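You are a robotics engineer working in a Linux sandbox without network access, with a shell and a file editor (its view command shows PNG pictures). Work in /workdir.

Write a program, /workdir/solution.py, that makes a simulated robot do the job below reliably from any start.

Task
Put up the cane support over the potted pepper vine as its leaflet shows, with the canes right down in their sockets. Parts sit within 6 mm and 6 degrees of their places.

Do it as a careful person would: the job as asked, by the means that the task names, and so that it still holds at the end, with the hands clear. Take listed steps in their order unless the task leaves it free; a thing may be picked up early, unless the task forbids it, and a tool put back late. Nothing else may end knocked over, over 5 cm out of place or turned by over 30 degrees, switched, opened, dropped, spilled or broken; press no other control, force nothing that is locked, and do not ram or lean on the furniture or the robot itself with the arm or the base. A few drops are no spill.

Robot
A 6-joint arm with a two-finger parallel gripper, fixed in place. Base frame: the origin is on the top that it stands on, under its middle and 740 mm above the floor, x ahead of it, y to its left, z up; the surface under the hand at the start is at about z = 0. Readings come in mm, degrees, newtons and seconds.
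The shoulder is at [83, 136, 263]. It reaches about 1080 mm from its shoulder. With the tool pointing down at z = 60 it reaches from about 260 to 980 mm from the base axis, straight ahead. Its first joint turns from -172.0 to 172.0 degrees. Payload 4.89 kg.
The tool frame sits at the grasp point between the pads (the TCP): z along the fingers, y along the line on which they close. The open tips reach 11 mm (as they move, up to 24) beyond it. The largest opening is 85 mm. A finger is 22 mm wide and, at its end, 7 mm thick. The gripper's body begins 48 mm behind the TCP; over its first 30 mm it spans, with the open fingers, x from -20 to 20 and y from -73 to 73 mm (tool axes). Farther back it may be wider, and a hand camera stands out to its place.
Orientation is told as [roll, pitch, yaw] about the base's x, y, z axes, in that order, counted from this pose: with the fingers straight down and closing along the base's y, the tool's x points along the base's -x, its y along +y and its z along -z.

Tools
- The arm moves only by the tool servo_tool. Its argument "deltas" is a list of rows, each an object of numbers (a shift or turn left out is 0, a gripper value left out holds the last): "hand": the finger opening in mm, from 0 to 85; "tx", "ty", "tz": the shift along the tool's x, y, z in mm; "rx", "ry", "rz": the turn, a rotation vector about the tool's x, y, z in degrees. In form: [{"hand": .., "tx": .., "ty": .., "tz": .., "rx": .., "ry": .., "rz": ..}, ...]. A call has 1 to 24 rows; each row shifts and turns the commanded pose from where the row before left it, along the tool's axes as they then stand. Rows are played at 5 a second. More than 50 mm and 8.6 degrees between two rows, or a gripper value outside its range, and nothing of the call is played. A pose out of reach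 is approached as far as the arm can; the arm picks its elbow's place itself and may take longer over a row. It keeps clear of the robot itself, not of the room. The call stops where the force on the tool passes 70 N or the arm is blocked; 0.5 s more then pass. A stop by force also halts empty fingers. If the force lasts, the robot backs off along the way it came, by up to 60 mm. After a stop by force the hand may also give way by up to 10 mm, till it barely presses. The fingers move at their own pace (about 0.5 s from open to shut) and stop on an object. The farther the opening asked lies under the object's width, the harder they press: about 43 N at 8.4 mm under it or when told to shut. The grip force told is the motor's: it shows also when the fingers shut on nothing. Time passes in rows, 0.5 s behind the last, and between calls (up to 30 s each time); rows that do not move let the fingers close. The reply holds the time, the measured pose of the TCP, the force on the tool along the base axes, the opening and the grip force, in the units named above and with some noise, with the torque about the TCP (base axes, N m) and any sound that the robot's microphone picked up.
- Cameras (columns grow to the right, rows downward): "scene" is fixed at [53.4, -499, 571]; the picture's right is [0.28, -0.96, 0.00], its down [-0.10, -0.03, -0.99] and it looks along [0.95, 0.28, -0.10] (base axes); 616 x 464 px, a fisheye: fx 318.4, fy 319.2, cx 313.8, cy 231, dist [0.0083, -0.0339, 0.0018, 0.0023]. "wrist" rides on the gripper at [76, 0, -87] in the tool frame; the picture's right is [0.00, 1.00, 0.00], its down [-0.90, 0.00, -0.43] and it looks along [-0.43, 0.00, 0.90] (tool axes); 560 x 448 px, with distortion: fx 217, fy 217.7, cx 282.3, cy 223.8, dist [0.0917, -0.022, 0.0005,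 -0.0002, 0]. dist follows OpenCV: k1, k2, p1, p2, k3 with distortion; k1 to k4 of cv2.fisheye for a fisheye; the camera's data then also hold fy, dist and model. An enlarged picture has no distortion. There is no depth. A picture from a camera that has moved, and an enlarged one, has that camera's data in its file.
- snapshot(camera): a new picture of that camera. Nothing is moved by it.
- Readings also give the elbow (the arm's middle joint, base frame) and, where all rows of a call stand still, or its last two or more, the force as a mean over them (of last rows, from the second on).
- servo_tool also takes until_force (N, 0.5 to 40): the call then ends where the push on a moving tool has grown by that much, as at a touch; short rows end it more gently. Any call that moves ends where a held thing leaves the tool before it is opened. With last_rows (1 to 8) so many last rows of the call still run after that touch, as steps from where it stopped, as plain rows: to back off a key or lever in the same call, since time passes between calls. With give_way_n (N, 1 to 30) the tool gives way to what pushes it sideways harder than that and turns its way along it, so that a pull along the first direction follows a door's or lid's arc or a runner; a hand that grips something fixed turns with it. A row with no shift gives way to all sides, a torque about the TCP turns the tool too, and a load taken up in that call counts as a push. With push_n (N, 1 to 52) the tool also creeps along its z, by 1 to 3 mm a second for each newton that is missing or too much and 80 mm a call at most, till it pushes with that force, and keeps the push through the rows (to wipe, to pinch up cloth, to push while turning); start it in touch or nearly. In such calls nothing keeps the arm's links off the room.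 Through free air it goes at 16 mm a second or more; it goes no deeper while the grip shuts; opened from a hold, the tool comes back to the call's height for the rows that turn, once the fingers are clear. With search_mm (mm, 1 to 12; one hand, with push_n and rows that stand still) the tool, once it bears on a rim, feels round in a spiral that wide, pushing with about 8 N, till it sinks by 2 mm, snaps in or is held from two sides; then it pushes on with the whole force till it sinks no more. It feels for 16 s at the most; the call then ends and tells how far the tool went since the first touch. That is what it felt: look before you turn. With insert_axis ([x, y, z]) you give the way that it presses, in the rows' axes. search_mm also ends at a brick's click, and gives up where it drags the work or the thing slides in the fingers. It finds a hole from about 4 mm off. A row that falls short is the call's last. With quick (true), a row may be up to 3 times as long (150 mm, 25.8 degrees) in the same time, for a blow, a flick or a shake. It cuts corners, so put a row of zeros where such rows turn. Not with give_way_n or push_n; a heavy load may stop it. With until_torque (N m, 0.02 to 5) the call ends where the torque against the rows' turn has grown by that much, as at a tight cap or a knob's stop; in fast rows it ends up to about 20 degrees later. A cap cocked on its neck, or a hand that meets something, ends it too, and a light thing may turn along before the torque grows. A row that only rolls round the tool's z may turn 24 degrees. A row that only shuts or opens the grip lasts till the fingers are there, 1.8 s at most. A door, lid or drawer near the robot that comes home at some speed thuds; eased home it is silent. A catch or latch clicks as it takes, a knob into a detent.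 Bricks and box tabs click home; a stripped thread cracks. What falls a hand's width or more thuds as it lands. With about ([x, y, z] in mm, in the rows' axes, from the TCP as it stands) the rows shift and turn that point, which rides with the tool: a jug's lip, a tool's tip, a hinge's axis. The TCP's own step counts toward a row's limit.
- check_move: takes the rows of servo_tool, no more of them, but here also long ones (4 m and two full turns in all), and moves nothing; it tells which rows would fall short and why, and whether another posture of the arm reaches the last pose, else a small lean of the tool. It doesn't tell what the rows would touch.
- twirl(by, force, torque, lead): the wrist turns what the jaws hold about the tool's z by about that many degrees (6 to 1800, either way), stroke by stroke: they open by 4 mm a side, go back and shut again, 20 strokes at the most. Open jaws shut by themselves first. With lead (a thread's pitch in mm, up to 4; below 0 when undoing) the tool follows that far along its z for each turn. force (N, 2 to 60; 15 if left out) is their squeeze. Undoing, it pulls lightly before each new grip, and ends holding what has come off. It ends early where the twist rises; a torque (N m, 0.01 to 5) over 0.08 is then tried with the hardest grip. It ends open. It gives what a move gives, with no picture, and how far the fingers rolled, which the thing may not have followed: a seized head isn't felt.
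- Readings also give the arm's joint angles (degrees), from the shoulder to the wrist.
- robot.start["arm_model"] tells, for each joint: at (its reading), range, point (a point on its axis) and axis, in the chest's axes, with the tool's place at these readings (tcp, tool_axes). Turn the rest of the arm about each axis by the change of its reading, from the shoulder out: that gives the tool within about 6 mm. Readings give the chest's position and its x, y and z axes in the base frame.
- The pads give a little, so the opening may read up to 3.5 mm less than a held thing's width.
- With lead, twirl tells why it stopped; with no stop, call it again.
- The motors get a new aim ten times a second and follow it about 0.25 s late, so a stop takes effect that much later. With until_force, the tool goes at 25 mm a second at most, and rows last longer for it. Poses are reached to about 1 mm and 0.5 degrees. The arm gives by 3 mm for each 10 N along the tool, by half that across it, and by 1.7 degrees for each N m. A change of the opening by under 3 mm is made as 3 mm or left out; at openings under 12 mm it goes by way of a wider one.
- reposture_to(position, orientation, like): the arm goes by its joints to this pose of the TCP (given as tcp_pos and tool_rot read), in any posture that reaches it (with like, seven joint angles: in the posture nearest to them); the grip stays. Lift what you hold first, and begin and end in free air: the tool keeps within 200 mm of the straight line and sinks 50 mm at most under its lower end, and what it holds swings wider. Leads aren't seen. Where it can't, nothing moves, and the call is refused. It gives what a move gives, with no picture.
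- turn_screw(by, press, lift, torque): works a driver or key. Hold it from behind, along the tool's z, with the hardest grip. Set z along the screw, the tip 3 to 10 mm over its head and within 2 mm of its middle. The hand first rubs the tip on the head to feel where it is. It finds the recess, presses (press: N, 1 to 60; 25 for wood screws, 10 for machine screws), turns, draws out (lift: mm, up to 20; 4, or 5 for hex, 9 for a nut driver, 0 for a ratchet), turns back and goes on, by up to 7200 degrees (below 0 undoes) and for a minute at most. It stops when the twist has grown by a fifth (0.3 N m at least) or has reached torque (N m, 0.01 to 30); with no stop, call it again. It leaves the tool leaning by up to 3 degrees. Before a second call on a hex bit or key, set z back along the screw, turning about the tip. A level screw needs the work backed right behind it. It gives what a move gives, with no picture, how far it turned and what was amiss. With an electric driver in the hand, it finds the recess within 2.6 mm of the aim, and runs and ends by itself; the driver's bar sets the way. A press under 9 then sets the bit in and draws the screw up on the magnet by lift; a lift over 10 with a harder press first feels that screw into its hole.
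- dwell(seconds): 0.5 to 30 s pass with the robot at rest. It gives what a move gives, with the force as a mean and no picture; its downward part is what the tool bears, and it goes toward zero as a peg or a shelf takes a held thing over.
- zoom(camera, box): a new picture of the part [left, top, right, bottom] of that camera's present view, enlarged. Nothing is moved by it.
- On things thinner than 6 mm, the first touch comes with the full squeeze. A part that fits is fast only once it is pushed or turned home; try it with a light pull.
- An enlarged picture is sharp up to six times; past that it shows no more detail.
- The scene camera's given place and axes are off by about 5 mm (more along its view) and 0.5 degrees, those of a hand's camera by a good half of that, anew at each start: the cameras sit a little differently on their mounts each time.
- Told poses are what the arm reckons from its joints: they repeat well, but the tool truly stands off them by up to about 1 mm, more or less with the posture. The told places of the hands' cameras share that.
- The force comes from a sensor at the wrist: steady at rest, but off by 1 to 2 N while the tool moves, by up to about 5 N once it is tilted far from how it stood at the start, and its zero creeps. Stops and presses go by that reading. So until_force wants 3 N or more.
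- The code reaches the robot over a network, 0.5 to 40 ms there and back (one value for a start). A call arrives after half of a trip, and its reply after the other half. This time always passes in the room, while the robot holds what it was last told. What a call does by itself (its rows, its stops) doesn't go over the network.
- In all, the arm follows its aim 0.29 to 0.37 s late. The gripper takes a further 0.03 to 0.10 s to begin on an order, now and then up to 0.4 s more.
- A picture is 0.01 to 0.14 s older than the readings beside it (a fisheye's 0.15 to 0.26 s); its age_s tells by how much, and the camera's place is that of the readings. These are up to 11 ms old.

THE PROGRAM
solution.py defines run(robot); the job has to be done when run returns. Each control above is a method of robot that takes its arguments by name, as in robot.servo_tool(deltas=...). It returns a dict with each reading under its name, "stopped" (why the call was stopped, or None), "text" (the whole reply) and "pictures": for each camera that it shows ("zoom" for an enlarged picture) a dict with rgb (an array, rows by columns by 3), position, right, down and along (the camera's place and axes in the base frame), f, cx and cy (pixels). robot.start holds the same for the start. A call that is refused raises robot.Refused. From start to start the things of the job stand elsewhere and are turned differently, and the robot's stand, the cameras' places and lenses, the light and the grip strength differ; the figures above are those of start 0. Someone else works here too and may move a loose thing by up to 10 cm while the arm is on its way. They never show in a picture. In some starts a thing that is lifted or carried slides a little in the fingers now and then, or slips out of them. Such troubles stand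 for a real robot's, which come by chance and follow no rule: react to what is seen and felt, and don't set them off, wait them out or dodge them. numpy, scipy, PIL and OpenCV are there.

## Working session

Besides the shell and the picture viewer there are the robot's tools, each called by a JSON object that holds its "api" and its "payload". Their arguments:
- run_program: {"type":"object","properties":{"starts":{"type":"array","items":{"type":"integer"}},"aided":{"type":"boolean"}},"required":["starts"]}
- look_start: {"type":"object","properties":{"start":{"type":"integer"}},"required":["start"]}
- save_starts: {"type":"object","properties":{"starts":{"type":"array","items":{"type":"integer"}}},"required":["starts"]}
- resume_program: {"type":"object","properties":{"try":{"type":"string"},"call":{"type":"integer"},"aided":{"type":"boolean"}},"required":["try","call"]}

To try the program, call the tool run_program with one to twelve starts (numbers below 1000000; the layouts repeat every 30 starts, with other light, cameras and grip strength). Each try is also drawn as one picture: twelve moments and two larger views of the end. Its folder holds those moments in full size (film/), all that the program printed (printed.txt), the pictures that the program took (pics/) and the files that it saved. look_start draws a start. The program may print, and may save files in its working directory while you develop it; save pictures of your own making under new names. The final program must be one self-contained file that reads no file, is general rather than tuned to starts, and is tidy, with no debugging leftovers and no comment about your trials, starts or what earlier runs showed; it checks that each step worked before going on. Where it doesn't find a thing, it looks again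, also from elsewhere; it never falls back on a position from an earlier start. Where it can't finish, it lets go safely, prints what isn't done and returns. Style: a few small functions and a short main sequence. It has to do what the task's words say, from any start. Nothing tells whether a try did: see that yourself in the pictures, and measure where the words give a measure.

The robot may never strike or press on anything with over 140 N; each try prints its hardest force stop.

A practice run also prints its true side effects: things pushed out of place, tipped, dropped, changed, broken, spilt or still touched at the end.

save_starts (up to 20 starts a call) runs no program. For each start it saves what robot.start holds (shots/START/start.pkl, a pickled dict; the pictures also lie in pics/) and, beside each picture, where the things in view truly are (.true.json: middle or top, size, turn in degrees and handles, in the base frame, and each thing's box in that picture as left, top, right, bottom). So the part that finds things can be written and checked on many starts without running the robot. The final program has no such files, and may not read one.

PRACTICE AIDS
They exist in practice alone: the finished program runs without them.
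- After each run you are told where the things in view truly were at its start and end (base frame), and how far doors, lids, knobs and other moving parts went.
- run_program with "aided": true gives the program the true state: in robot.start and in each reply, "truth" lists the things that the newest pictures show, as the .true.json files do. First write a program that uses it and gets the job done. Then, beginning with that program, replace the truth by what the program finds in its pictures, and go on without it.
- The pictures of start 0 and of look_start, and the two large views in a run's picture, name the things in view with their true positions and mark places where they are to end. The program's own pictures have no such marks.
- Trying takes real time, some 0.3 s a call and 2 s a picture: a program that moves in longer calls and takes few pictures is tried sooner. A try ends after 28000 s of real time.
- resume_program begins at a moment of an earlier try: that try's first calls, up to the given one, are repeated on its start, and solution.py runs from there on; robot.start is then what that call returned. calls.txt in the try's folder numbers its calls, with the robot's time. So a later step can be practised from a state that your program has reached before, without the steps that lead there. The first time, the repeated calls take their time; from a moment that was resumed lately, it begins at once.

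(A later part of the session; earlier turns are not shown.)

```bash
cd /workdir; cat src/a*.py src/b*.py
```

```text
"""Puts up the cane support over the pepper vine: three canes, large hoop, small hoop, cap.

Lengths are in mm, angles in degrees, poses are 4 x 4 matrices in the base frame.
"""
from contextlib import suppress
from dataclasses import dataclass, replace
from itertools import combinations, product

import cv2
import numpy as np
from scipy.ndimage import gaussian_filter1d, median_filter
from scipy.spatial.distance import cdist
from scipy.spatial.transform import Rotation

X, Y, Z = np.eye(3)
inv = np.linalg.inv


class Trouble(Exception):
    """A step didn't go as it should."""


class NoRoom(Trouble):
    """The hand can't get to where it is needed."""


# ---------------------------------------------------------------- geometry

def unit(v):
    return v / (np.linalg.norm(v, axis=-1, keepdims=True) + 1e-12)


def heading(angle):
    angle = np.radians(angle)
    return np.stack([np.cos(angle), np.sin(angle), 0 * angle], -1)


def bearing(v):
    return np.degrees(np.arctan2(v[1], v[0]))


def angle_between(a, b):
    return np.degrees(np.arccos(np.clip(unit(a) @ unit(b), -1, 1)))


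def shift(v):
    pose = np.eye(4)
    pose[:3, 3] = v
    return pose


def turn(rotvec):
    pose = np.eye(4)
    pose[:3, :3] = Rotation.from_rotvec(rotvec, degrees=True).as_matrix()
    return pose


def rotvec(pose):
    return Rotation.from_matrix(pose[:3, :3]).as_rotvec(degrees=True)


def apply(pose, points):
    return np.asarray(points, float) @ pose[:3, :3].T + pose[:3, 3]


def apart(a, b):
    return np.linalg.norm(a[:3, 3] - b[:3, 3])


def astray(a, b):
    """The greater of the distance between two poses and the angle between their z axes."""
    return max(apart(a, b), angle_between(a[:3, 2], b[:3, 2]))


DOWN = turn(180 * Y)  # the tool's axes with the fingers straight down


def upright(position, yaw):
    return shift(position) @ turn(yaw * Z) @ DOWN


def beads(start, end, radius):
    """Balls (x, y, z, radius) that fill a rounded bar."""
    count = int(np.linalg.norm(np.subtract(end, start)) / radius) + 2
    return np.c_[np.linspace(start, end, count), np.full(count, radius)]


def distance(solid, points):
    """From a box (pose, 3 half sizes) or a cylinder (pose, radius and half height)."""
    pose, size = solid
    local = np.abs((points - pose[:3, 3]) @ pose[:3, :3])
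    if len(size) == 2:
        local = np.c_[np.hypot(local[:, 0], local[:, 1]), local[:, 2]]
    local -= size
    return np.linalg.norm(np.maximum(local, 0), axis=1) + np.minimum(local.max(1), 0)


def between(a, b, step, angle):
    """Poses along the straight way from a to b, at most that step and that angle apart."""
    spin = rotvec(inv(a) @ b)
    count = int(max(apart(a, b) / step, np.linalg.norm(spin) / angle)) + 2
    return [shift(t * (b - a)[:3, 3]) @ a @ turn(t * spin) for t in np.linspace(0, 1, count)]


def aligned(pose, to, own=Z):
    """The pose brought to the other's place, and one of its own axes to the other's z axis, with
    as little turning as need be."""
    old, new = pose[:3, :3] @ own, to[:3, 2]
    turned = turn(unit(np.cross(old, new)) * angle_between(old, new)) @ pose
    turned[:3, 3] = to[:3, 3]
    return turned


def tilts(about_x, about_y):
    return [turn([x, y, 0]) for x, y in product(about_x, about_y)]


def spins(span, step):
    return [turn(angle * Z) for angle in np.arange(0, span, step)]


# ---------------------------------------------------------------- the arm

MIN_BEND = 20  # of the elbow


def rows_along(poses):
    steps = [inv(a) @ b for a, b in zip(poses, poses[1:])]
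    return [dict(zip(("tx", "ty", "tz", "rx", "ry", "rz"), np.r_[s[:3, 3], rotvec(s)].tolist()))
            for s in steps]


class Arm:
    """Moves the tool and knows where the arm's links are."""

    def __init__(self, robot):
        self.robot = robot
        self.read(robot.start)
        self.aim = self.pose
        model = robot.start["arm_model"]
        point = np.array(model["point"]) + robot.start["chest position"]
        self.hub = point[0]
        self.sideways = (point - self.hub) @ model["axis"][1]
        self.upper = np.linalg.norm(np.cross(point[3] - point[1], model["axis"][1]))
        self.fore = np.linalg.norm(point[4] - point[3])
        self.wrist = (point[5] - point[6]) @ model["axis"][5]
        self.hand = (np.array(model["tcp"]) - model["point"][5]) @ model["axis"][6]
        self.limits = np.delete(model["range"], 2, axis=0) + [4, -4]

    def read(self, reply):
        self.width = reply["width"]
        spin = Rotation.from_euler("xyz", reply["tool_rot"], degrees=True)
        self.pose = shift(reply["tcp_pos"]) @ turn(spin.as_rotvec(degrees=True)) @ DOWN
        stopped = reply["stopped"] or reply.get("out of reach, approached as far as the arm can")
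        if stopped:
            self.aim = self.pose
        return stopped

    def joints(self, pose):
        """The joint angles for a tool pose; out of reach, the arm is stretched toward it."""
        last = pose[:3, 3] - self.hand * pose[:3, 2] - self.hub
        span = max(np.hypot(*last[:2]), self.sideways[6])
        q1 = bearing(last) - np.degrees(np.arcsin(self.sideways[6] / span))
        ahead, side = heading(q1), heading(q1 + 90)
        link = unit(np.cross(pose[:3, 2], side))
        out, up = (last - self.wrist * link) @ np.c_[ahead, Z]
        a, b, c = self.upper, self.fore, np.hypot(out, up)
        q3, at_shoulder = np.degrees(np.arccos(np.clip(
            [(c * c - a * a - b * b) / (2 * a * b), (a * a + c * c - b * b) / (2 * a * c)], -1, 1)))
        q2 = np.degrees(np.arctan2(out, up)) - at_shoulder
        q4 = q2 + q3 + np.degrees(np.arctan2(link[2], link @ ahead))
        q6 = np.degrees(np.arctan2(link @ pose[:3, 1], -link @ pose[:3, 0]))
        return np.array([q1, q2, q3, q4, angle_between(pose[:3, 2], side), q6])

    def posture(self, q):
        """The tool pose at these joint angles, and the line that the links follow."""
        ahead, side = heading(q[0]), heading(q[0] + 90)
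        upper, fore, link = (heading(a) @ [Z, ahead, side]
                             for a in (q[1], q[1] + q[2], q[1] + q[2] + 90 - q[3]))
        shoulder = self.hub + self.sideways[1] * side
        elbow = self.hub + self.sideways[3] * side + self.upper * upper
        first = elbow + self.fore * fore
        middle = first + (self.sideways[5] - self.sideways[4]) * side
        last = middle + self.wrist * link
        z = heading(q[4]) @ [side, np.cross(side, link), link]
        x = heading(q[5]) @ [-link, np.cross(link, z), z]
        pose = shift(last + self.hand * z)
        pose[:3, :3] = np.c_[x, np.cross(z, x), z]
        return pose, [self.hub - 90 * Z, self.hub, shoulder + 25 * side, shoulder,
                      shoulder + self.upper * upper, elbow, first, middle, last]

    def reaches(self, pose):
        q = self.joints(pose)
        return q[2] > MIN_BEND and np.all((self.limits[:, 0] < q) & (q < self.limits[:, 1]))

    def raised(self, pose, height):
        """The pose taken straight up toward that height, as far as the arm reaches."""
        while pose[2, 3] < height - 1:
            higher = shift(min(10, height - pose[2, 3]) * Z) @ pose
            if self.joints(higher)[2] < MIN_BEND:
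                break
            pose = higher
        return pose

    def facing(self, position, twist=0):
        """Fingers down at this place, with the last joint at that angle."""
        return upright(position, self.joints(upright(position, 0))[0] - twist)

    def play(self, corners, step=45, **guard):
        """Goes through the poses in straight lines. Returns why it stopped, if it did."""
        poses = [self.aim]
        for corner in corners:
            poses += between(poses[-1], corner, step, 8)[1:]
        self.aim, rows = poses[-1], rows_along(poses)
        for first in range(0, len(rows), 24):
            stopped = self.read(self.robot.servo_tool(deltas=rows[first:first + 24], **guard))
            if stopped:
                return stopped

    def allows(self, corners):
        """Whether the robot itself would follow these poses."""
        picks = np.unique(np.linspace(0, len(corners) - 1, 24).round().astype(int))
        rows = rows_along([self.aim] + [corners[k] for k in picks])
        return "would fall short" not in self.robot.check_move(deltas=rows)

    def move(self, *corners, step=45):
        stopped = self.play(corners, step)
        if stopped:
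            raise Trouble(f"a move fell short ({stopped.split(';')[0]})")

    def route(self, goal, height):
        """Up to that height, across by the joints, and down to the goal."""
        ends = self.raised(self.aim, height), self.raised(goal, height)
        start, end = map(self.joints, ends)
        way = np.linalg.norm(ends[1][:3, 3] - ends[0][:3, 3])
        count = int(max(way / 38, np.abs(end - start)[[0, 5]].sum() / 7)) + 2
        across = [self.posture(q)[0] for q in np.linspace(start, end, count)[1:-1]]
        return [ends[0], *across, ends[1], goal]

    def gaps(self, pose, balls, solids):
        """How far the hand (as balls) and the links stay from each solid, and from each other."""
        line = self.posture(self.joints(pose))[1]
        links = [beads(a, b, 60) for a, b in zip(line, line[1:])]
        hand, inner = np.c_[apply(pose, balls[:, :3]), balls[:, 3]], np.concatenate(links[:-2])
        body = np.concatenate([hand, *links])
        return [(distance(solid, body[:, :3]) - body[:, 3]).min() for solid in solids] + [
            (cdist(hand[:, :3], inner[:, :3]) - hand[:, 3:] - inner[:, 3]).min()]

    def grip(self, opening):
        self.read(self.robot.servo_tool(deltas=[{"hand": float(opening)}]))

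    def settle(self):
        self.read(self.robot.dwell(seconds=0.5))
        self.aim = self.pose
```

```bash
cd /workdir; cat src/c*.py src/d*.py
```

```text
# ---------------------------------------------------------------- shapes of the things

# What sets a thing off from its ground: a layer of the picture, and the least step in it.
CLAY, TIMBER, WOOD, SLEEVE = (0, .15), (0, .08), (1, .12), (2, .15)
PAPER, BAMBOO, RATTAN = (3, .1), (4, .1), (5, .12)


def edge(points, face, other_face, looks, radius=0):
    """Outline rows: points on an edge and the normals of its two faces, or a tube's axis."""
    points, a, b, rest = np.broadcast_arrays(points, face, other_face, [radius, *looks])
    return np.r_[np.stack([points, a, b, rest], 1), np.stack([points, b, a, rest], 1)]


def ring(radius, z, looks, end=1, wall=(1, 0), tube=0, count=24):
    """A round edge between an end face (up or down) and a wall (normal: outward, upward)."""
    out = heading(np.arange(count) * 360 / count)
    return edge(radius * out + z * Z, end * Z, wall[0] * out + wall[1] * Z, looks, tube)


def block(size, looks, count=6):
    """The edges of a box with these half sizes."""
    rows = []
    for k, i, j in product(range(3), (-1, 1), (-1, 1)):
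        along, a, b = np.roll(np.eye(3), k, axis=0) * [[1], [i], [j]]
        ticks = np.linspace(-0.8, 0.8, int(count * size @ along / max(size)) + 2)
        rows.append(edge((a + b + np.outer(ticks, along)) * size, a, b, looks))
    return np.concatenate(rows)


def placed(pose, outline):
    moved = outline.copy()
    moved[:, :3] = outline[:, :3] @ pose[:3, :3].T
    moved[:, 0] += pose[:3, 3]
    return moved


@dataclass(eq=False)
class Kind:
    name: str
    outline: np.ndarray
    solids: list = ()


@dataclass(eq=False)
class Part(Kind):
    balls: np.ndarray = None  # its shape while it is carried
    grips: list = None        # tool poses in its own frame, in groups with the best first
    openings: tuple = None    # of the fingers: to take it, on it, and to let it go
    pivot: float = 0          # how far beyond the TCP the pads pinch it
    sway: list = None         # how it may turn about that point, or slide
    hover: float = 0          # from how far above its seat it is lowered by touch
    lead: float = 20          # and how far above it is lined up for the last time
    press: tuple = None       # how far past its seat it is aimed, and the force that ends it


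@dataclass(eq=False)
class Thing:
    kind: Kind
    pose: np.ndarray


def hoop_kind(name, radius, hover):
    """Pinched by its wall, with the hand leaning outward to stay off the canes. Off the bare
    table it can only be nipped, with the fingers upright."""
    grips = [[spin @ shift(radius * X) @ turn(lean * Y) @ upright(depth * Z, side)
              for spin in spins(360, 7.5) for lean in leans for side in (-90, 90)]
             for leans, depth in (((23, 36), 18), ((0,), 21))]
    sway = [shift(z * Z) @ tilt for z in range(-15, 4, 3)
            for tilt in tilts(np.arange(-40, 41, 2.5), range(-16, 17, 4))]
    return Part(name, ring(radius, 0, RATTAN, tube=3.5, count=36),
                solids=[(np.eye(4), (radius + 3.5, 3.5))],
                balls=np.c_[radius * heading(np.arange(0, 360, 15)), np.full(24, 3.5)],
                grips=grips, openings=(19, 8.5, 17), pivot=18, sway=sway, hover=hover,
                press=(1.5, 4))


def rest_kind(name, spread, length):
    bars, size = [shift([x, 0, 6]) for x in (-spread, spread)], np.array([4.5, length, 6])
    return Kind(name, np.concatenate([placed(bar, block(size, WOOD)) for bar in bars]),
                [(bar, size + [1, 1, 0]) for bar in bars])


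SOCKETS = [turn(120 * k * Z) @ shift([50.5, 0, 85.2]) @ turn(-12 * Y) for k in range(3)]
SOCKET_DEPTH = 56.5
MOUTH = np.r_[ring(10.4, 0, SLEEVE, wall=(0.2, -1), count=16)[:16],
              ring(7.2, 0, SLEEVE, wall=(-0.2, -1), count=16)[:16]]
RIM = ring(92, 80, CLAY, count=48)[:48]
SLANT = shift(-96 * Y) @ turn(-27 * X) @ shift(148 * Z)

POT_RIM = Kind("pot", RIM[::2])
POT = Kind("pot", np.concatenate([RIM] + [placed(s, MOUTH) for s in SOCKETS]),
           [(shift(42 * Z), (93, 42)),     # the pot
            (shift(125 * Z), (20, 42))])   # and its vine
CANE = Part("cane", edge(np.linspace(-105 * Z, 45 * Z, 10), X, Y, WOOD, 4.5),
            solids=[(np.eye(4), (4.5, 115))], balls=beads(-110 * Z, 110 * Z, 4.5),
            grips=[[spin @ upright(105 * Z, 0) for spin in spins(360, 15)]], openings=(36, 9, 17),
            pivot=5, sway=tilts([0], np.arange(-20, 20, 0.125)), hover=SOCKET_DEPTH + 125,
            lead=SOCKET_DEPTH + 15, press=(8, 8))
CANE_TOP = Kind("cane", edge(np.linspace(-45 * Z, 105 * Z, 12), X, Y, BAMBOO, 4.5))
# A fallen cane, with x upward. It is taken by an end that stands free, else nipped crosswise.
FALLEN_CANE = replace(
    CANE, openings=(24, 9, 17), sway=[np.eye(4)],
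    outline=np.r_[edge(np.linspace(-105 * Z, 105 * Z, 12), X, Y, BAMBOO, 4.5),
                  ring(4.5, 115, BAMBOO, count=6), ring(4.5, -115, BAMBOO, -1, count=6)],
    grips=[[turn(end * X) @ shift([-depth, 0, z]) @ turn(lean * Y) @ upright([11, 0, 24.2], 180)
            for end, z, lean in product((0, 180), places, leans)]
           for depth, places, leans in ((17, [85], (12, 26, 36)), (4, range(-90, 121, 15), [90]),
                                        (4, [105], (70, 55)))])
LARGE = hoop_kind("large hoop", 47.5, 150)
SMALL = hoop_kind("small hoop", 34.5, 90)
# The cap is pinched by its rim: from its top if that is free, else from its side or its mouth.
CAP = Part("cap", np.r_[ring(22, 16.5, CLAY, wall=(1, 0.4)), ring(29.5, -16.5, CLAY, -1),
                        ring(29.5, -8.5, CLAY, wall=(1, -1), count=12),
                        ring(26, -16.5, SLEEVE, -1, (-0.2, 1))[:24]],
           solids=[(np.eye(4), (30, 16.5))],
           balls=np.c_[15 * heading(np.arange(0, 360, 45)), np.full(8, 15)],
           grips=[[spin @ shift(-12.7 * Z) @ turn(lean * Y) @ upright([-aside * lean, 0, depth], 0)
                   for spin in spins(360, step) for lean in leans]
                  for step, leans, aside, depth in (
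                      (15, (0, -20, 20), 0.3, 18.3), (7.5, range(-28, 29, 7), 0.3, 18.3),
                      (7.5, [-70], 0, 8), (7.5, [-140], 0, 8), (7.5, (-95, -115, -170), 0, 12))],
           openings=(85, 58, 79), pivot=14, hover=50, press=(8, 5),
           sway=[shift([x, 0, z]) for x, z in product(range(-12, 13, 3), range(0, 16, 3))])
ON_ITS_SIDE = 107  # how far the cap's axis leans then
HOLDER = Kind("holder", block(np.array([30, 95, 22.5]), TIMBER), [(np.eye(4), (33, 98, 24))])
LEAFLET = Kind("leaflet", placed(SLANT, block(np.array([210, 1, 148]), PAPER)),
               [(SLANT @ shift(30 * Y), (225, 42, 165)),
                (shift(200 * Y), (2000, 110, 2000))])  # the wall behind it
RESTS = {LARGE: rest_kind("large rest", 22, 58), SMALL: rest_kind("small rest", 16, 45)}
FIXTURES = [(shift(-500 * Z), (5000, 500)),            # the table
            (shift([22, -48, 50]), (138, 172, 52)),    # the robot's plinth
            (shift([-75, -168, 0]), (28, 2000))]       # and its mast

# The leaflet's steps: each part, and where its middle belongs in the pot's frame.
STEPS = [(CANE, socket @ shift((115 - SOCKET_DEPTH) * Z)) for socket in SOCKETS] + [
    (LARGE, shift(130.5 * Z)), (SMALL, shift(189.5 * Z)), (CAP, shift(243.5 * Z))]

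# How a part may sit over its seat.
ASKEW = [shift(z * Z) @ lean for z in range(0, 60, 3) for lean in tilts(*[range(-24, 25, 6)] * 2)]


def resting(part, slopes, step):
    """How a part may lie or lean with its lowest point on the table."""
    leans = [spin @ turn(slope * Y) for slope in slopes for spin in spins(360, step)]
    points, radius = part.outline[:, 0], part.outline[:, 3, 0]
    return [shift(max(radius - apply(lean, points)[:, 2]) * Z) @ lean for lean in leans]


CAP_LIES = resting(CAP, [0, 180], 360) + resting(CAP, [ON_ITS_SIDE], 15)


def hand_shape(opening):
    """The gripper and its camera as balls in the tool frame."""
    h = opening / 2
    tip = np.sqrt(57.2 ** 2 - (h - 5) ** 2) - 33
    knuckle, bend, hinge = [h + 9.5, tip - 45], [h + 29.5, tip - 50], [58 + h / 3, -65 - h / 2]
    finger = np.concatenate(
        [beads([x, h + 3.5, tip - 34], [x, h + 3.5, tip - 3.5], 3.5) for x in (-7.5, 0, 7.5)]
        + [beads([x, *knuckle], [x, 13, -79], 6) for x in (-13, 0, 13)]
        + [beads([0, *a], [0, *b], 7.5) for a, b in (([h + 7, tip - 13], knuckle), (knuckle, bend),
                                                     (bend, hinge), (hinge, [32, -85]))])
    return np.r_[finger, finger * [1, -1, 1, 1], beads([0, -15, -71], [0, 15, -71], 20),
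                 beads([-42, 0, -103], [85, 0, -101], 21), beads(-125 * Z, -200 * Z, 42)]


# ---------------------------------------------------------------- seeing

class Camera:
    """The wrist camera: where it sits on the tool, and how it renders the table's colour."""

    def __init__(self, arm):
        self.arm = arm
        told = arm.robot.start["pictures"]["wrist"]
        axes = Rotation.from_matrix(np.c_[told["right"], told["down"], told["along"]])
        self.mount = inv(arm.pose) @ shift(told["position"]) @ turn(axes.as_rotvec(degrees=True))
        self.lens, self.white = told, None

    def look(self, at=None, span=None):
        """A whole picture, or an enlarged one of so many mm around a point."""
        robot, lens = self.arm.robot, self.lens
        self.arm.settle()
        if span is None:
            return View(self, robot.snapshot(camera="wrist")["pictures"]["wrist"])
        point = apply(inv(self.arm.pose @ self.mount), at)
        size = np.array(lens["rgb"].shape[1::-1])
        half = size / 2 * np.clip(span * lens["f"] / point[2] / size[1], 1 / 6, 1)
        middle = np.clip(lens["f"] * point[:2] / point[2] + [lens["cx"], lens["cy"]],
                         half, size - half)
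        box = np.r_[np.ceil(middle - half), middle + half].astype(int).tolist()
        return View(self, robot.zoom(camera="wrist", box=box)["pictures"]["zoom"])


class View:
    """One picture, undistorted and split into colours, with the gripper blanked out."""

    def __init__(self, camera, picture):
        self.camera, self.tool, self.f = camera, camera.arm.pose, picture["f"]
        self.matrix = np.array([[self.f, 0, picture["cx"]],
                                [0, picture.get("fy", self.f), picture["cy"]], [0, 0, 1]])
        rgb = cv2.GaussianBlur(picture["rgb"].astype(np.float32), (0, 0), 0.6)
        if "dist" in picture:
            maps = cv2.initUndistortRectifyMap(self.matrix, picture["dist"], None, self.matrix,
                                               rgb.shape[1::-1], cv2.CV_32FC1)
            rgb = cv2.remap(rgb, *maps, cv2.INTER_LINEAR, borderValue=(np.nan,) * 3)
        self.rgb, self.hidden = rgb, np.zeros(rgb.shape[:2], np.uint8)
        corners = np.array(list(product((-1.1, 1.1), repeat=3)))
        for ball in hand_shape(camera.arm.width):
            self.blank(apply(self.tool, ball[:3] + ball[3] * corners))
        if camera.white is None:
            camera.white = np.nanmedian(rgb[self.hidden == 0], axis=0)
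        self.balance()

    def blank(self, points):
        """Marks what lies behind the hull of these points as hidden."""
        points = apply(inv(self.tool @ self.camera.mount), points)
        if points[:, 2].min() > 10:
            cv2.fillConvexPoly(self.hidden, cv2.convexHull(self.pixels(points).astype(np.int32)), 1)

    def balance(self):
        r, g, b = (self.rgb / self.camera.white).transpose(2, 0, 1)
        yellow = (g - b - 2 * np.maximum(np.abs(r - 1.11 * g) - 0.05 * g, 0)) / (g + 0.2)
        brown = np.minimum(2 * (r - g), r - b) / (r + 0.2)
        layers = np.maximum([r - g, r - b, r, b - r, yellow, brown], 0)
        layers[:, self.hidden > 0] = np.nan
        layers[:, [0, -1]] = np.nan
        self.layers = np.concatenate(layers).astype(np.float32)

    def pixels(self, points):
        uvw = points @ self.matrix.T.astype(points.dtype)
        return uvw[..., :2] / np.maximum(uvw[..., 2:], 1)

    def sample(self, layer, points):
        height, width = self.hidden.shape
        uv = np.clip(self.pixels(points), (-1, 0), (width, height - 1)).astype(np.float32)
        uv[..., 1] += layer * height
        return cv2.remap(self.layers, uv, None, cv2.INTER_LINEAR, borderValue=np.nan)

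    def first_edge(self, points, reach=10):
        """At which of a row of points (in the tool frame) the colour first changes for good."""
        uv = self.pixels(apply(inv(self.camera.mount), points)).astype(np.float32)
        colour = cv2.remap(self.rgb / self.camera.white, uv[None], None, cv2.INTER_LINEAR,
                           borderValue=(np.nan,) * 3)[0]
        shown = np.flatnonzero(np.isfinite(colour).all(1))
        colour = median_filter(colour[shown], (2 * reach + 1, 1), mode="mirror")
        before, after = colour[:-reach], colour[reach:]
        step, level = np.linalg.norm([after - before, before], axis=2)
        hue = np.linalg.norm(unit(after) - unit(before), axis=1)
        jumps = np.flatnonzero(step + 3 * hue * level > 0.5 * level)
        if len(jumps):
            change = (np.diff(colour[jumps[0]:][:reach + 6], axis=0) ** 2).sum(1)
            return shown[jumps[0] + round(np.average(np.arange(len(change)) + 0.5, weights=change))]

    def silhouette(self, outline, poses):
        """For each pose: the outline's points and outward directions in the camera's frame,
        and which of them lie on the silhouette."""
        local = (inv(self.tool @ self.camera.mount) @ poses).astype(np.float32)
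        outline = outline.astype(np.float32)
        points, a, b = (outline[:, k] @ local[:, :3, :3].transpose(0, 2, 1) for k in range(3))
        points += local[:, None, :3, 3]
        toward_a, toward_b = (np.einsum("...k,...k", points, n) for n in (a, b))
        out, radius = unit(a * toward_b[..., None] - b * toward_a[..., None]), outline[:, 3, 0]
        return points + radius[:, None] * out, out, (radius > 0) | (toward_a < 0) & (toward_b > 0)


def match(views, kind, poses, gap=3.0):
    """How much of the outline shows at each of the poses, from -1 to 1."""
    total = seen = due = 0
    _, layer, least = kind.outline[:, 3].T
    for view in views:
        points, out, shown = view.silhouette(kind.outline, np.reshape(poses, (-1, 4, 4)))
        step = view.sample(layer, points - gap * out) - view.sample(layer, points + gap * out)
        due += shown.sum(1)
        shown &= np.isfinite(step)
        seen += shown.sum(1)
        total += np.where(shown, np.clip(step / least, -1, 1), 0).sum(1)
    return total / np.maximum(seen, 0.6 * due + 1)


def grid(around, reach, step, turns=(np.eye(4),)):
    """Poses spread over a level disc around a point, in each of the turns."""
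    ticks = np.arange(-(reach // step), reach // step + 1) * step
    places = np.array([(x, y, 0) for x, y in product(ticks, ticks) if np.hypot(x, y) <= reach])
    poses = np.repeat(np.array(turns, np.float32), len(places), axis=0)
    poses[:, :3, 3] += np.tile(places + around, (len(turns), 1))
    return poses


def search(views, kind, poses, gap=3.0, count=1, spacing=25):
    """The best matching few of the poses."""
    poses = np.asarray(poses)
    scores = np.concatenate([match(views, kind, poses[k:k + 2000], gap)
                             for k in range(0, len(poses), 2000)])
    best = []
    for _ in range(count):
        best.append(poses[scores.argmax()].astype(float))
        scores[np.linalg.norm(poses[:, :3, 3] - best[-1][:3, 3], axis=1) < spacing] = -1
    return best


def misses(view, kind, pose, window):
    """How far outward the picture's edges lie from the outline, and what would move them."""
    points, out, shown = (a[0] for a in view.silhouette(kind.outline, pose[None]))
    points, out = points[shown].astype(float), out[shown].astype(float)
    _, layer, least = kind.outline[shown, 3].T
    pixel = np.linalg.norm(points, axis=1) / view.f
    ticks = np.linspace(-1, 1, 41)
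    offsets = ticks * np.maximum(window, 2.5 * pixel)[:, None]
    if not len(points):
        return np.empty((0, 14))
    profile = view.sample(layer[:, None], points[:, None] + offsets[..., None] * out[:, None])
    fall = np.nan_to_num(-gaussian_filter1d(profile, 2, order=1, mode="nearest"))
    peak = 1 + (fall * (1 - 0.5 * ticks ** 2))[:, 1:-1].argmax(1)
    near = np.where(np.abs(np.arange(41) - peak[:, None]) <= 6, np.maximum(fall, 0), 0)
    miss = (near ** 2 * offsets).sum(1) / ((near ** 2).sum(1) + 1e-12)
    good = (near.sum(1) > 0.6 * least) & np.isfinite(profile[:, 8:-8]).all(1)
    back = inv(pose) @ view.tool @ view.camera.mount
    own_points, own_out = apply(back, points), out @ back[:3, :3].T
    return np.c_[own_out, np.radians(np.cross(own_points, own_out)),
                 -out, -np.radians(np.cross(points, out)), miss, 0.3 + 0.6 * pixel][good]


def refine(views, kind, pose, slack, windows=(6, 4, 3, 2, 2), mount_slack=(0,) * 6):
    """Fits the pose, and if asked the camera's mount, to the edges in the pictures.

    slack: how far the pose may well be off along and about its own axes.
    """
    slack, total, camera = np.r_[slack, mount_slack], np.zeros(12), views[0].camera
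    for window in windows:
        rows = np.concatenate([misses(view, kind, pose, window) for view in views])
        effect, miss, noise = rows[:, :12] * slack, rows[:, 12], rows[:, 13]
        step = np.zeros(12)
        for spread in (1, 0.5, 0.25, 0.12):
            left = (miss - effect @ step) / np.maximum(noise, spread * window)
            weight = effect.T / noise ** 2 / (1 + left ** 2)
            step = np.linalg.solve(weight @ effect + np.eye(12), weight @ miss - total)
        total += step
        step *= slack
        pose = pose @ shift(step[:3]) @ turn(step[3:6])
        camera.mount = camera.mount @ shift(step[6:9]) @ turn(step[9:])
    return pose


def locate(views, kind, poses, step, slack, tries=3):
    """The pose that fits best, out of the likeliest few on a grid of that step, and its match."""
    windows = np.geomspace(1.5 * step, 2, 5)
    found = [refine(views, kind, pose, slack, windows)
             for pose in search(views, kind, poses, max(3, 0.8 * step), tries, 2.5 * step)]
    pose = refine(views, kind, found[match(views, kind, found).argmax()], slack, (3, 2, 2))
    return pose, match(views, kind, pose)[0]
```

```bash
cd /workdir; cat src/e*.py
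```

```text
# ---------------------------------------------------------------- the job

FOUND = 0.62            # the least match at which a thing counts as seen
HIGH, CLEAR = 450, 340  # tool heights for looking about and for moving over everything
NEAT, GOOD_ENOUGH = 4, 5  # how far from its place a part may be measured, in mm or degrees
ATTEMPTS = 20
ON_REST = 15.5  # the height of a hoop's middle
LEVEL, FREE = (8, 8, 0, 0, 0, 0), (5, 5, 5, 5, 5, 0)  # how far off a rough pose may be
MOUNT_SLACK = (3, 3, 5, 0.6, 0.6, 0.6)


def way_in(tool):
    """The tool's way to a part that it is to take."""
    return [tool @ shift(-70 * Z), tool]


def way_down(tool, above):
    """The tool's way when it brings a part down from above, and then draws back."""
    return [shift(above) @ tool, tool, tool @ shift(-50 * Z), tool]


class Job:
    def __init__(self, robot):
        self.arm = Arm(robot)
        self.camera = Camera(self.arm)
        self.pot = None
        self.things = []    # what stands about on the table
        self.begun = []     # the number of each step, as often as it was begun
        self.fitted = []    # the numbers of the steps that are done
        self.askew = {}     # by step: parts that are on the pot, but not yet in their place
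        self.held = None    # the part in the hand, with its pose in the tool frame
        self.grasp = None   # that pose as it was when the fingers shut
        self.home = None    # where the held part can be put back
        self.misses = []    # tool poses at which the fingers got nothing

    # ---- keeping clear

    def solids(self, but=None):
        things = self.things + list(self.askew.values())
        things += [Thing(STEPS[k][0], self.seat(k)) for k in self.fitted]
        return FIXTURES + [(thing.pose @ own, size) for thing in things if thing is not but
                           for own, size in thing.kind.solids]

    def gaps(self, corners, balls, but=None):
        poses = [pose for a, b in zip(corners, corners[1:]) for pose in between(a, b, 30, 20)[1:]]
        solids = self.solids(but)
        return np.min([self.arm.gaps(pose, balls, solids) for pose in corners[:1] + poses], axis=0)

    def plan(self, goal, height, then=()):
        """A clear route to the goal, if there is one."""
        arm, balls = self.arm, hand_shape(self.arm.width)
        if self.held:
            own = self.held.kind.balls
            balls = np.r_[balls, np.c_[apply(self.held.pose, own[:, :3]), own[:, 3]]]
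        top = max(height, CLEAR)
        for level, margin in ((height, 25), (top, 0), (top + 80, 0), (top + 160, 0)):
            route = arm.route(goal, level)
            least = np.minimum(self.gaps(route[:1], balls) - 1, margin)
            if np.all(self.gaps(route, balls) > least) and arm.allows([*route, *then]):
                return route

    def cost(self, way, balls, height, but=None):
        """How awkward a way (tool poses, from the outside in) is: infinitely, if it isn't clear."""
        arm = self.arm
        if not all(map(arm.reaches, way)) or self.gaps(way[-1:], balls, but).min() < 0:
            return np.inf
        top = arm.raised(way[0], height)
        gaps = self.gaps([top, *way], balls, but)
        if gaps.min() < 0:
            return np.inf
        return (sum(np.exp(-gaps / 6) + 2 * np.exp(-gaps / 2))
                + sum(apart(way[-1], miss) < 12 for miss in self.misses)
                + max(CLEAR - top[2, 3], 0) / 200
                + abs(arm.joints(top)[5] - arm.joints(arm.aim)[5]) / 4000)

    def approach(self, choices, opening, height, but=None):
        """Goes to above the least awkward way, out of groups of ways with the best group first.

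        Returns the way's last pose.
        """
        arm, balls = self.arm, hand_shape(opening)
        for ways in choices:
            costs = [self.cost(way, balls, height, but) for way in ways]
            for k in np.argsort(costs)[:min(np.isfinite(costs).sum(), 20)]:
                route = self.plan(arm.raised(ways[k][0], height), height, ways[k])
                if route:
                    arm.move(*route)
                    return ways[k][-1]
        raise NoRoom("there is no room for the hand")

    # ---- finding things

    def look_round(self, spot, away, twists=(-120, 0, 120), lean=0, span=None):
        """Pictures of a spot with the fingers pointing at it from so far away, one for each twist
        that the hand can get to. They are enlarged to the span, if one is given."""
        arm, views = self.arm, []
        for twist in sorted(twists, reverse=bool(arm.joints(arm.aim)[5] > 0)):
            goal = arm.facing(spot, twist) @ turn(-lean * Y) @ shift(-away * Z)
            route = arm.reaches(goal) and self.plan(goal, min(goal[2, 3], CLEAR))
            if route:
                arm.move(*route)
                views.append(self.camera.look(spot, span))
        return views

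    def look_closely(self, spot, span):
        """Enlarged pictures of a spot from all round, if possible aslant."""
        views = self.look_round(spot, 200, lean=25, span=span)
        return views if len(views) > 1 else views + self.look_round(spot, 200, span=span)

    def find_pot(self):
        own, twist = bearing(self.arm.pose[:3, 3]), self.arm.joints(self.arm.pose)[5]
        for spot in 460 * heading(sorted(range(-60, 61, 30), key=lambda angle: abs(angle - own))):
            for twist in (twist, 120, 0, -120):
                for view in self.look_round(spot, HIGH, [twist]):
                    pose, score = locate([view], POT_RIM, grid(spot, 700, 5), 5, LEVEL)
                    if score > 0.8:
                        return pose
        raise Trouble("the pot isn't to be seen")

    def survey(self):
        """Finds the pot, measures the camera's mount on it, and finds everything around it."""
        camera, pose = self.camera, self.find_pot()
        high = self.look_round(pose[:3, 3], HIGH)
        if len(high) < 2:
            raise Trouble("the hand can't get over the pot")
        camera.white = np.nanmedian(np.concatenate([v.rgb[v.hidden == 0] for v in high]), axis=0)
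        for view in high:
            view.balance()
        pose, _ = locate(high[-1:], POT_RIM, grid(pose[:3, 3], 130, 4), 4, LEVEL)
        low = self.look_round(apply(pose, 80 * Z), 135, span=230)
        told = camera.mount
        pose = refine(high + low, POT_RIM, pose, LEVEL, (10, 8, 6, 4), MOUNT_SLACK)
        pose, = search(low or high, POT, grid(pose[:3, 3], 0, 1, spins(120, 2)), 1.6)
        pose = refine(high + low, POT, pose, (3, 3, 0, 0, 0, 3), (3, 2, 1.5, 1.5), MOUNT_SLACK)
        if min(match([view], POT_RIM, pose, 2)[0] for view in high + low) < 0.75:
            camera.mount = told
            raise Trouble("the pictures of the pot don't agree")
        self.pot = Thing(POT, pose)
        self.things = [self.pot]
        self.take_stock(high)

    def known(self, *kinds):
        return [thing for thing in self.things if thing.kind in kinds]

    def take_stock(self, views):
        """Adds the things that these pictures show and that aren't known yet."""
        middle = self.pot.pose[:3, 3]
        wanted = [kind for k, (kind, _) in enumerate(STEPS) if k not in [*self.fitted, *self.askew]]

        def add(kind, poses, step, slack, least=FOUND):
            if not self.known(kind):
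                pose, score = locate(views, kind, poses, step, slack)
                if score > least:
                    self.things.append(Thing(kind, pose))

        for view in views:
            view.blank(apply(self.pot.pose, RIM[:, 0] * [1.03, 1.03, 1]))
            view.balance()
        poses = grid(middle, 600, 25, spins(360, 8))
        facing_pot = np.einsum("nk,nk->n", poses[:, :3, 3] - middle, poses[:, :3, 1]) > 150
        add(LEAFLET, poses[facing_pot], 25, (30, 30, 0, 0, 0, 6), 0.35)
        add(HOLDER, grid(middle + 22.5 * Z, 500, 12, spins(180, 10)), 12, (10, 10, 0, 0, 0, 6))
        for holder in self.known(HOLDER):
            slots = [holder.pose @ shift([0, y, 97.5]) for y in (-65, 0, 65)]
            self.things = [thing for thing in self.things if thing.kind is not CANE] + [
                Thing(CANE, slot) for slot in slots if match(views, CANE_TOP, slot) > 0.3]
        for kind, z in ((LARGE, ON_REST), (SMALL, ON_REST), (CAP, 16.5)):
            if kind in wanted:
                add(kind, grid(middle + z * Z, 500, 4), 4, LEVEL)
        below = views[0].tool[:3, 3] * [1, 1, 0]
        for kind in {*wanted} - {thing.kind for thing in self.things}:
            if kind is CANE:
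                leans = resting(FALLEN_CANE, range(-88, -55, 9), 4)
                for top in [apply(holder.pose, 22.5 * Z) for holder in self.known(HOLDER)]:
                    add(FALLEN_CANE, grid(top, 150, 8, leans), 8, FREE, 0.7)
                add(FALLEN_CANE, grid(below, 420, 12, leans), 8, FREE, 0.7)
            elif kind is CAP:
                add(CAP, grid(below, 520, 6, CAP_LIES), 6, FREE, 0.5)
            else:
                add(kind, grid(below, 520, 8, resting(kind, range(6, 80, 12), 20)), 8, FREE, 0.7)
        for kind, rest in RESTS.items():
            for hoop in self.known(kind):
                poses = grid(hoop.pose[:3, 3] * [1, 1, 0], 0, 1, spins(180, 3))
                add(rest, poses, 2, (2, 2, 0, 0, 0, 3), 0.3)

    def find(self, kind):
        """The loose part of this kind nearest to the pot. Looks for one if none is known."""
        kinds = (CANE, FALLEN_CANE) if kind is CANE else (kind,)
        for offset in (200 * X, 200 * Y, -200 * X, -200 * Y):
            if not self.known(*kinds):
                views = self.look_round(self.pot.pose[:3, 3] + offset, HIGH)
                if views:
                    self.follow(views, self.pot)
                    self.take_stock(views)
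        if not self.known(*kinds):
            raise Trouble(f"no {kind.name} is to be seen")
        part = min(self.known(*kinds), key=lambda part: apart(part.pose, self.pot.pose))
        if part.kind is not CANE:
            self.examine(part)
        return part

    def examine(self, part):
        """Measures from near by how a part lies that may not be level."""
        kind, spot = part.kind, part.pose[:3, 3]
        up, span = (X, 300) if kind is FALLEN_CANE else (Z, 200)
        views = self.look_closely(spot, span)
        if not views:
            return
        rough = part.pose
        if kind is CAP:  # from afar it doesn't show which way up it is
            rough, = search(views, CAP, grid(spot * [1, 1, 0], 24, 2, CAP_LIES))
        leans = [turn(rotvec(rough)) @ lean for lean in tilts(*[range(-24, 25, 8)] * 2)]
        poses = np.concatenate([grid(rough[:3, 3] + z * Z, 16, 4, leans) for z in range(-16, 17, 4)])
        pose, score = locate(views, kind, poses, 4, FREE)
        if score > 0.5:
            part.pose = pose
        for z in (ON_REST, min(kind.solids[0][1])):  # on a rest, or flat on the table
            flat = aligned(part.pose, shift([*part.pose[:2, 3], z]), up)
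            if astray(part.pose, flat) < (8 if kind is CAP else 4):
                part.pose = refine(views, kind, flat, np.r_[8 * (1 - up), 3 * up])
        for rest in self.known(RESTS.get(kind)):
            rest.pose = refine(views, rest.kind, rest.pose, (5, 5, 0, 0, 0, 4))

    def follow(self, views, thing):
        """Brings a standing thing's pose up to date, also if it was moved. True if it is seen."""
        kind, old = thing.kind, thing.pose
        if kind in (CANE, FALLEN_CANE):
            return match(views, CANE_TOP if kind is CANE else kind, old)[0] > 0.3
        shape = POT_RIM if kind is POT else kind
        slack = (5, 5, 0, 0, 0, 2 * (kind in (POT, HOLDER)))
        pose = refine(views, kind, old, slack, (5, 3, 2, 2))
        if match(views, shape, pose)[0] < FOUND:
            step, yaws = (12, range(-40, 41, 10)) if kind is HOLDER else (4, [0])
            turns = [turn(rotvec(old) + yaw * Z) for yaw in yaws]
            pose, score = locate(views, shape, grid(old[:3, 3], 130, step, turns), step, slack)
            if score < 0.75:
                return match(views, shape, old)[0] > 0.35  # if it is only partly hidden
            if kind is POT:
                pose, = search(views, POT, [pose @ turn(yaw * Z) for yaw in range(-58, 60, 2)], 1.6)
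                pose = refine(views, POT, pose, slack, (3, 2, 2))
        thing.pose = pose
        riders = {POT: self.askew.values(), HOLDER: self.known(CANE)}.get(kind, ())
        for rider in riders:
            rider.pose = pose @ inv(old) @ rider.pose
        return True

    def check(self, views, thing):
        """Follows the thing and its neighbours. Returns how far it moved, or they by a third."""
        near = {t: t.pose for t in self.known(POT, HOLDER, LARGE, SMALL, CAP)
                if apart(t.pose, thing.pose) < 250 and t is not thing}
        before = thing.pose
        for other in near:
            self.follow(views, other)
        if thing in self.things and not self.follow(views, thing):
            raise Trouble(f"the {thing.kind.name} isn't where it was")
        moved = [apart(other.pose, old) / 3 for other, old in near.items()]
        return max([apart(thing.pose, before), *moved])

    # ---- handling

    def seat(self, step):
        return self.pot.pose @ STEPS[step][1]

    def get_ready(self, part):
        """Brings the open fingers to 70 mm before the part. Returns the grip that they face."""
        arm, kind = self.arm, part.kind
        for _ in range(4):
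            choices = [[way_in(part.pose @ grip) for grip in grips] for grips in kind.grips]
            grip = inv(part.pose) @ self.approach(choices, kind.openings[0], CLEAR, part)
            arm.grip(kind.openings[0])
            if self.check([self.camera.look()], part) < 8:
                arm.move(way_in(part.pose @ grip)[0])
                if self.check([self.camera.look()], part) < 4:
                    return grip
        raise Trouble(f"the {kind.name} doesn't stay where it is")

    def pick(self, part, lift):
        arm, kind = self.arm, part.kind
        grip = self.get_ready(part)
        arm.move(part.pose @ grip @ shift(-40 * Z))
        arm.play([part.pose @ grip], 4, until_force=5)
        if apart(arm.pose, part.pose @ grip) < 4:
            arm.grip(max(kind.openings[1] - 10, 0))
            arm.settle()
        if abs(arm.width - kind.openings[1]) > 4:
            arm.grip(kind.openings[0])
            arm.move(arm.aim @ shift(-70 * Z), step=15)
            self.misses.append(part.pose @ grip)
            raise Trouble(f"the fingers missed the {kind.name}")
        arm.grip(0)
        self.things = [thing for thing in self.things if thing is not part]
        by_end = kind is FALLEN_CANE and abs(grip[2, 2]) > 0.7
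        end = DOWN if by_end and grip[2, 2] > 0 else np.eye(4)  # the held end counts as the top
        self.grasp, self.home = aligned(DOWN, inv(grip) @ end), part.pose @ end
        self.held = Thing(CANE if by_end else kind, self.grasp)
        for rest in self.known(RESTS.get(kind)):
            self.home = rest.pose @ shift(ON_REST * Z)
        outward = unit((part.pose - self.pot.pose)[:3, 3] * [1, 1, 0])
        slant = 0.6 * (part.pose[2, 3] < 8)  # from the table, it may lie under the pot's rim
        arm.move(shift(lift * (Z + slant * outward)) @ arm.aim, step=15)
        if by_end:  # so that its far end doesn't swing round against the arm
            arm.move(aligned(arm.aim, upright([*arm.aim[:2, 3], CLEAR], 0)))

    def fetch(self, kind):
        """Gets a part of this kind into the hand, held from its top so that it can be fitted."""
        for _ in range(4):
            if not self.held:
                self.pick(self.find(kind), 60)
            if self.grasp[2, 2] < -0.7:
                return
            self.home = self.next_turn() if kind is CAP else self.across_holder()
            self.put_back()
            self.get_bearings()
        raise Trouble(f"the fallen {kind.name} can't be taken from its top")

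    def next_turn(self):
        """Where there is room to turn the held cap as far as its grip allows: from upside down to
        its side, or from its side to the edge of its rim, from where it tips upright."""
        def cost(home):
            ways = way_down(home @ inv(self.grasp), 50 * Z), way_in(home @ next_grip)
            room = min(distance(solid, home[None, :3, 3])[0] for solid in self.solids()[1:])
            return sum(self.cost(way, balls, CLEAR) for way in ways) + np.exp(6 - room / 10)

        lean = angle_between(self.grasp[:3, 2], -Z)
        slope = 30 if lean < 90 else ON_ITS_SIDE if lean < 160 else 180
        balls, next_grip = hand_shape(CAP.openings[0]), CAP.grips[2 + (slope == 180)][0]
        on_table = [np.eye(4), self.home, self.home] + [thing.pose for thing in self.things]
        spots = [(a + b)[:3, 3] * [0.5, 0.5, 0] for a, b in combinations(on_table, 2)]
        lies = resting(CAP, [slope], 30)
        return min((shift(spot) @ lie for spot in spots for lie in lies), key=cost)

    def across_holder(self):
        """Where to lay the held cane with its ends free, so that there is room to take one."""
        def cost(home):
            return min(self.cost(way_in(grip), balls, CLEAR) for grip in home @ FALLEN_CANE.grips[0])

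        balls = hand_shape(FALLEN_CANE.openings[0])
        homes = [holder.pose @ shift([0, y, 27]) @ turn(yaw * Z) @ turn(-90 * Y)
                 for holder, y, yaw in product(self.known(HOLDER), (-60, 0, 60), range(0, 180, 15))]
        return min(homes, key=cost, default=self.home)

    def inspect_grip(self, view):
        """Measures how the part sits in the fingers."""
        kind, tool = self.held.kind, self.arm.pose
        own, poses = shift(-kind.pivot * Z) @ self.grasp, shift(kind.pivot * Z) @ kind.sway
        shape = Kind(kind.name, placed(own, kind.outline))
        if kind is CANE:
            tip = view.first_edge((poses @ own @ [-4.5, 0, -115, 1])[:, :3])
            pose = tool @ (shift(kind.pivot * Z) if tip is None else poses[tip])
            slack = (0, 0.5, 0, 1, 0, 0)
        else:
            pose, slack = search([view], shape, tool @ poses, 2)[0], (1.5, 0.5, 1.5, 3, 3, 0.5)
        self.held.pose = inv(tool) @ refine([view], shape, pose, slack) @ own

    def over(self, seat, height):
        """The tool pose that has the held part at that height over the seat."""
        own = self.held.pose
        return aligned(self.arm.aim @ own, seat @ shift(height * Z)) @ inv(own)

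    def carry(self, step):
        """Brings the held part to hover over its seat."""
        arm, kind = self.arm, self.held.kind
        for _ in range(4):
            seat = self.seat(step)
            tools = [seat @ spin @ inv(self.held.pose) for spin in spins(360, 5)]
            if kind is CANE:
                tools = [tool for tool in tools if angle_between(tool[:3, 1], -seat[:3, 1]) < 28]
            ways = [way_down(tool, kind.hover * seat[:3, 2]) for tool in tools]
            tool = self.approach([ways], kind.openings[2], CLEAR + 165 * (kind is CANE))
            view = self.camera.look()
            if self.check([view], self.pot) < 8:
                self.inspect_grip(view)
                if astray(self.over(seat, 0), tool) < 15:
                    break
        for allowed in (4, 4, 6):
            arm.move(self.over(self.seat(step), kind.hover))
            view = self.camera.look(apply(self.pot.pose, 80 * Z), 240 if kind is CANE else None)
            self.check([view], self.pot)
            self.inspect_grip(view)
            if astray(arm.pose, self.over(self.seat(step), kind.hover)) < allowed:
                return
        raise Trouble(f"the {kind.name} can't be lined up")

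    def set_down(self, seat, height):
        """Lowers the held part by touch from that height, and lets go if it got to the seat."""
        arm, kind = self.arm, self.held.kind
        beyond, force = kind.press
        start = self.over(seat, height)
        arm.move(start, step=20)
        near = min(kind.lead, height)
        touched = arm.play([self.over(seat, near)], 4, until_force=force)
        if not touched:
            arm.settle()  # takes out the drift of the way so far
            touched = arm.play([self.over(seat, near - 4), self.over(seat, -beyond)], 4,
                               until_force=force)
        short = (inv(seat) @ arm.pose @ self.held.pose)[2, 3]
        if short > 15 or not (touched or kind in RESTS):  # a hoop yields before it is felt
            if kind is CANE and short > 45:  # on the socket's rim, which tells how far it has slid
                self.grasp = self.grasp @ shift((SOCKET_DEPTH - short) * Z)
            arm.move(start, step=15)
            raise Trouble(f"the {kind.name} didn't come to rest in its place ({short:.0f} mm)")
        self.let_go()

    def let_go(self):
        self.arm.grip(self.held.kind.openings[2])
        self.held = None
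        self.arm.move(self.arm.aim @ shift(-50 * Z), step=15)
        self.arm.move(self.arm.raised(self.arm.aim, CLEAR))
        self.arm.grip(85)

    def review(self):
        """Measures the parts on the pot from all round, and sorts out those not in their place."""
        views = self.look_closely(apply(self.pot.pose, 150 * Z), 260)
        if len(views) < 2 or not self.follow(views, self.pot):
            raise Trouble("the pot can't be seen from two sides")
        self.fitted, self.askew = [], {}
        for step in sorted(set(self.begun), reverse=True):
            kind, seat = STEPS[step][0], self.seat(step)
            if kind is CANE:
                pose, score = seat, match(views, CANE_TOP, seat)[0] + 0.15
            else:
                pose, score = locate(views, kind, seat @ ASKEW, 3, FREE)
            if score < 0.45:
                continue
            worth_redoing = step == max(self.begun) and self.begun.count(step) < 3
            if astray(pose, seat) < (NEAT if worth_redoing else GOOD_ENOUGH):
                self.fitted.append(step)
            else:
                self.askew[step] = Thing(kind, pose)
            for view in views * (kind is CAP):
                view.blank(apply(pose, 1.08 * CAP.outline[:, 0]))
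                view.balance()

    def fit(self, step):
        """One step of the leaflet."""
        kind = STEPS[step][0]
        self.begun.append(step)
        if step in self.askew:
            self.pick(self.askew[step], 15)
            del self.askew[step]
            self.inspect_grip(self.camera.look())
            self.set_down(self.seat(step), 15)
        else:
            self.fetch(kind)
            try:
                self.carry(step)
            except NoRoom:  # not in this grip
                self.put_back()
                raise
            self.set_down(self.seat(step), kind.hover)
        self.fitted.append(step)
        self.review()
        if min(self.to_do(), default=len(STEPS)) <= step:
            raise Trouble(f"the {STEPS[self.to_do()[0]][0].name} isn't seen in its place")

    def to_do(self):
        return [step for step in range(len(STEPS)) if step not in self.fitted]

    def get_bearings(self):
        """Finds out what is in the hand, on the pot and on the table."""
        self.arm.settle()
        if self.arm.width < 4:
            self.held = None
        if not self.pot:
            self.survey()
        elif not self.held:
            self.arm.move(self.arm.raised(self.arm.aim, CLEAR))
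            self.arm.grip(85)
            views = self.look_round(self.pot.pose[:3, 3], HIGH)
            if not views or not self.follow(views, self.pot):
                raise Trouble("the pot isn't to be seen")
            self.review()
            self.things = self.known(POT, LEAFLET, *RESTS.values())
            self.take_stock(views)

    def put_back(self):
        """Sets the held part down by touch at its home, or from as near as the hand can get."""
        arm, kind = self.arm, self.held.kind
        self.inspect_grip(self.camera.look())
        tools = [self.home @ spin @ inv(self.held.pose) for spin in spins(360, 15)]
        choices = [[way_down(shift(z * Z) @ tool, 50 * Z) for tool in tools]
                   for z in (0, 3, 10, 25, 50)]
        nearby = arm.pose[2, 3] < 100 and kind in RESTS
        height = 100 if nearby else CLEAR + 165 * (kind is CANE)
        tool = self.approach(choices, kind.openings[2], height)
        arm.move(shift(50 * Z) @ tool)
        arm.play([shift(-2 * Z) @ tool], 4, until_force=5)
        self.let_go()

    def withdraw(self):
        """Gives back what is still in the hand, and takes the hand well clear."""
        arm = self.arm
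        if self.held:
            with suppress(NoRoom):
                self.put_back()
        if self.held:  # there is no way to its home, so it goes down by touch where it is
            arm.play([shift(-arm.aim[2, 3] * Z) @ arm.aim], 4, until_force=5)
            self.let_go()
        arm.move(arm.raised(arm.aim, HIGH))


def run(robot):
    job = Job(robot)
    troubles = []
    for _ in range(ATTEMPTS):
        try:
            job.get_bearings()
            while job.to_do():
                job.fit(job.to_do()[0])
            break
        except (Trouble, robot.Refused) as trouble:
            print(f"Trouble: {trouble}.")
            troubles.append((job.to_do(), str(trouble)))
            if troubles[-4:].count(troubles[-1]) == 4:
                break
    try:
        job.withdraw()
    except (Trouble, robot.Refused) as trouble:
        print(f"The hand isn't clear: {trouble}.")
    left = [STEPS[step][0].name for step in job.to_do()]
    print(f"Not in place: {', '.join(left)}." if left else "The cane support is up.")
```

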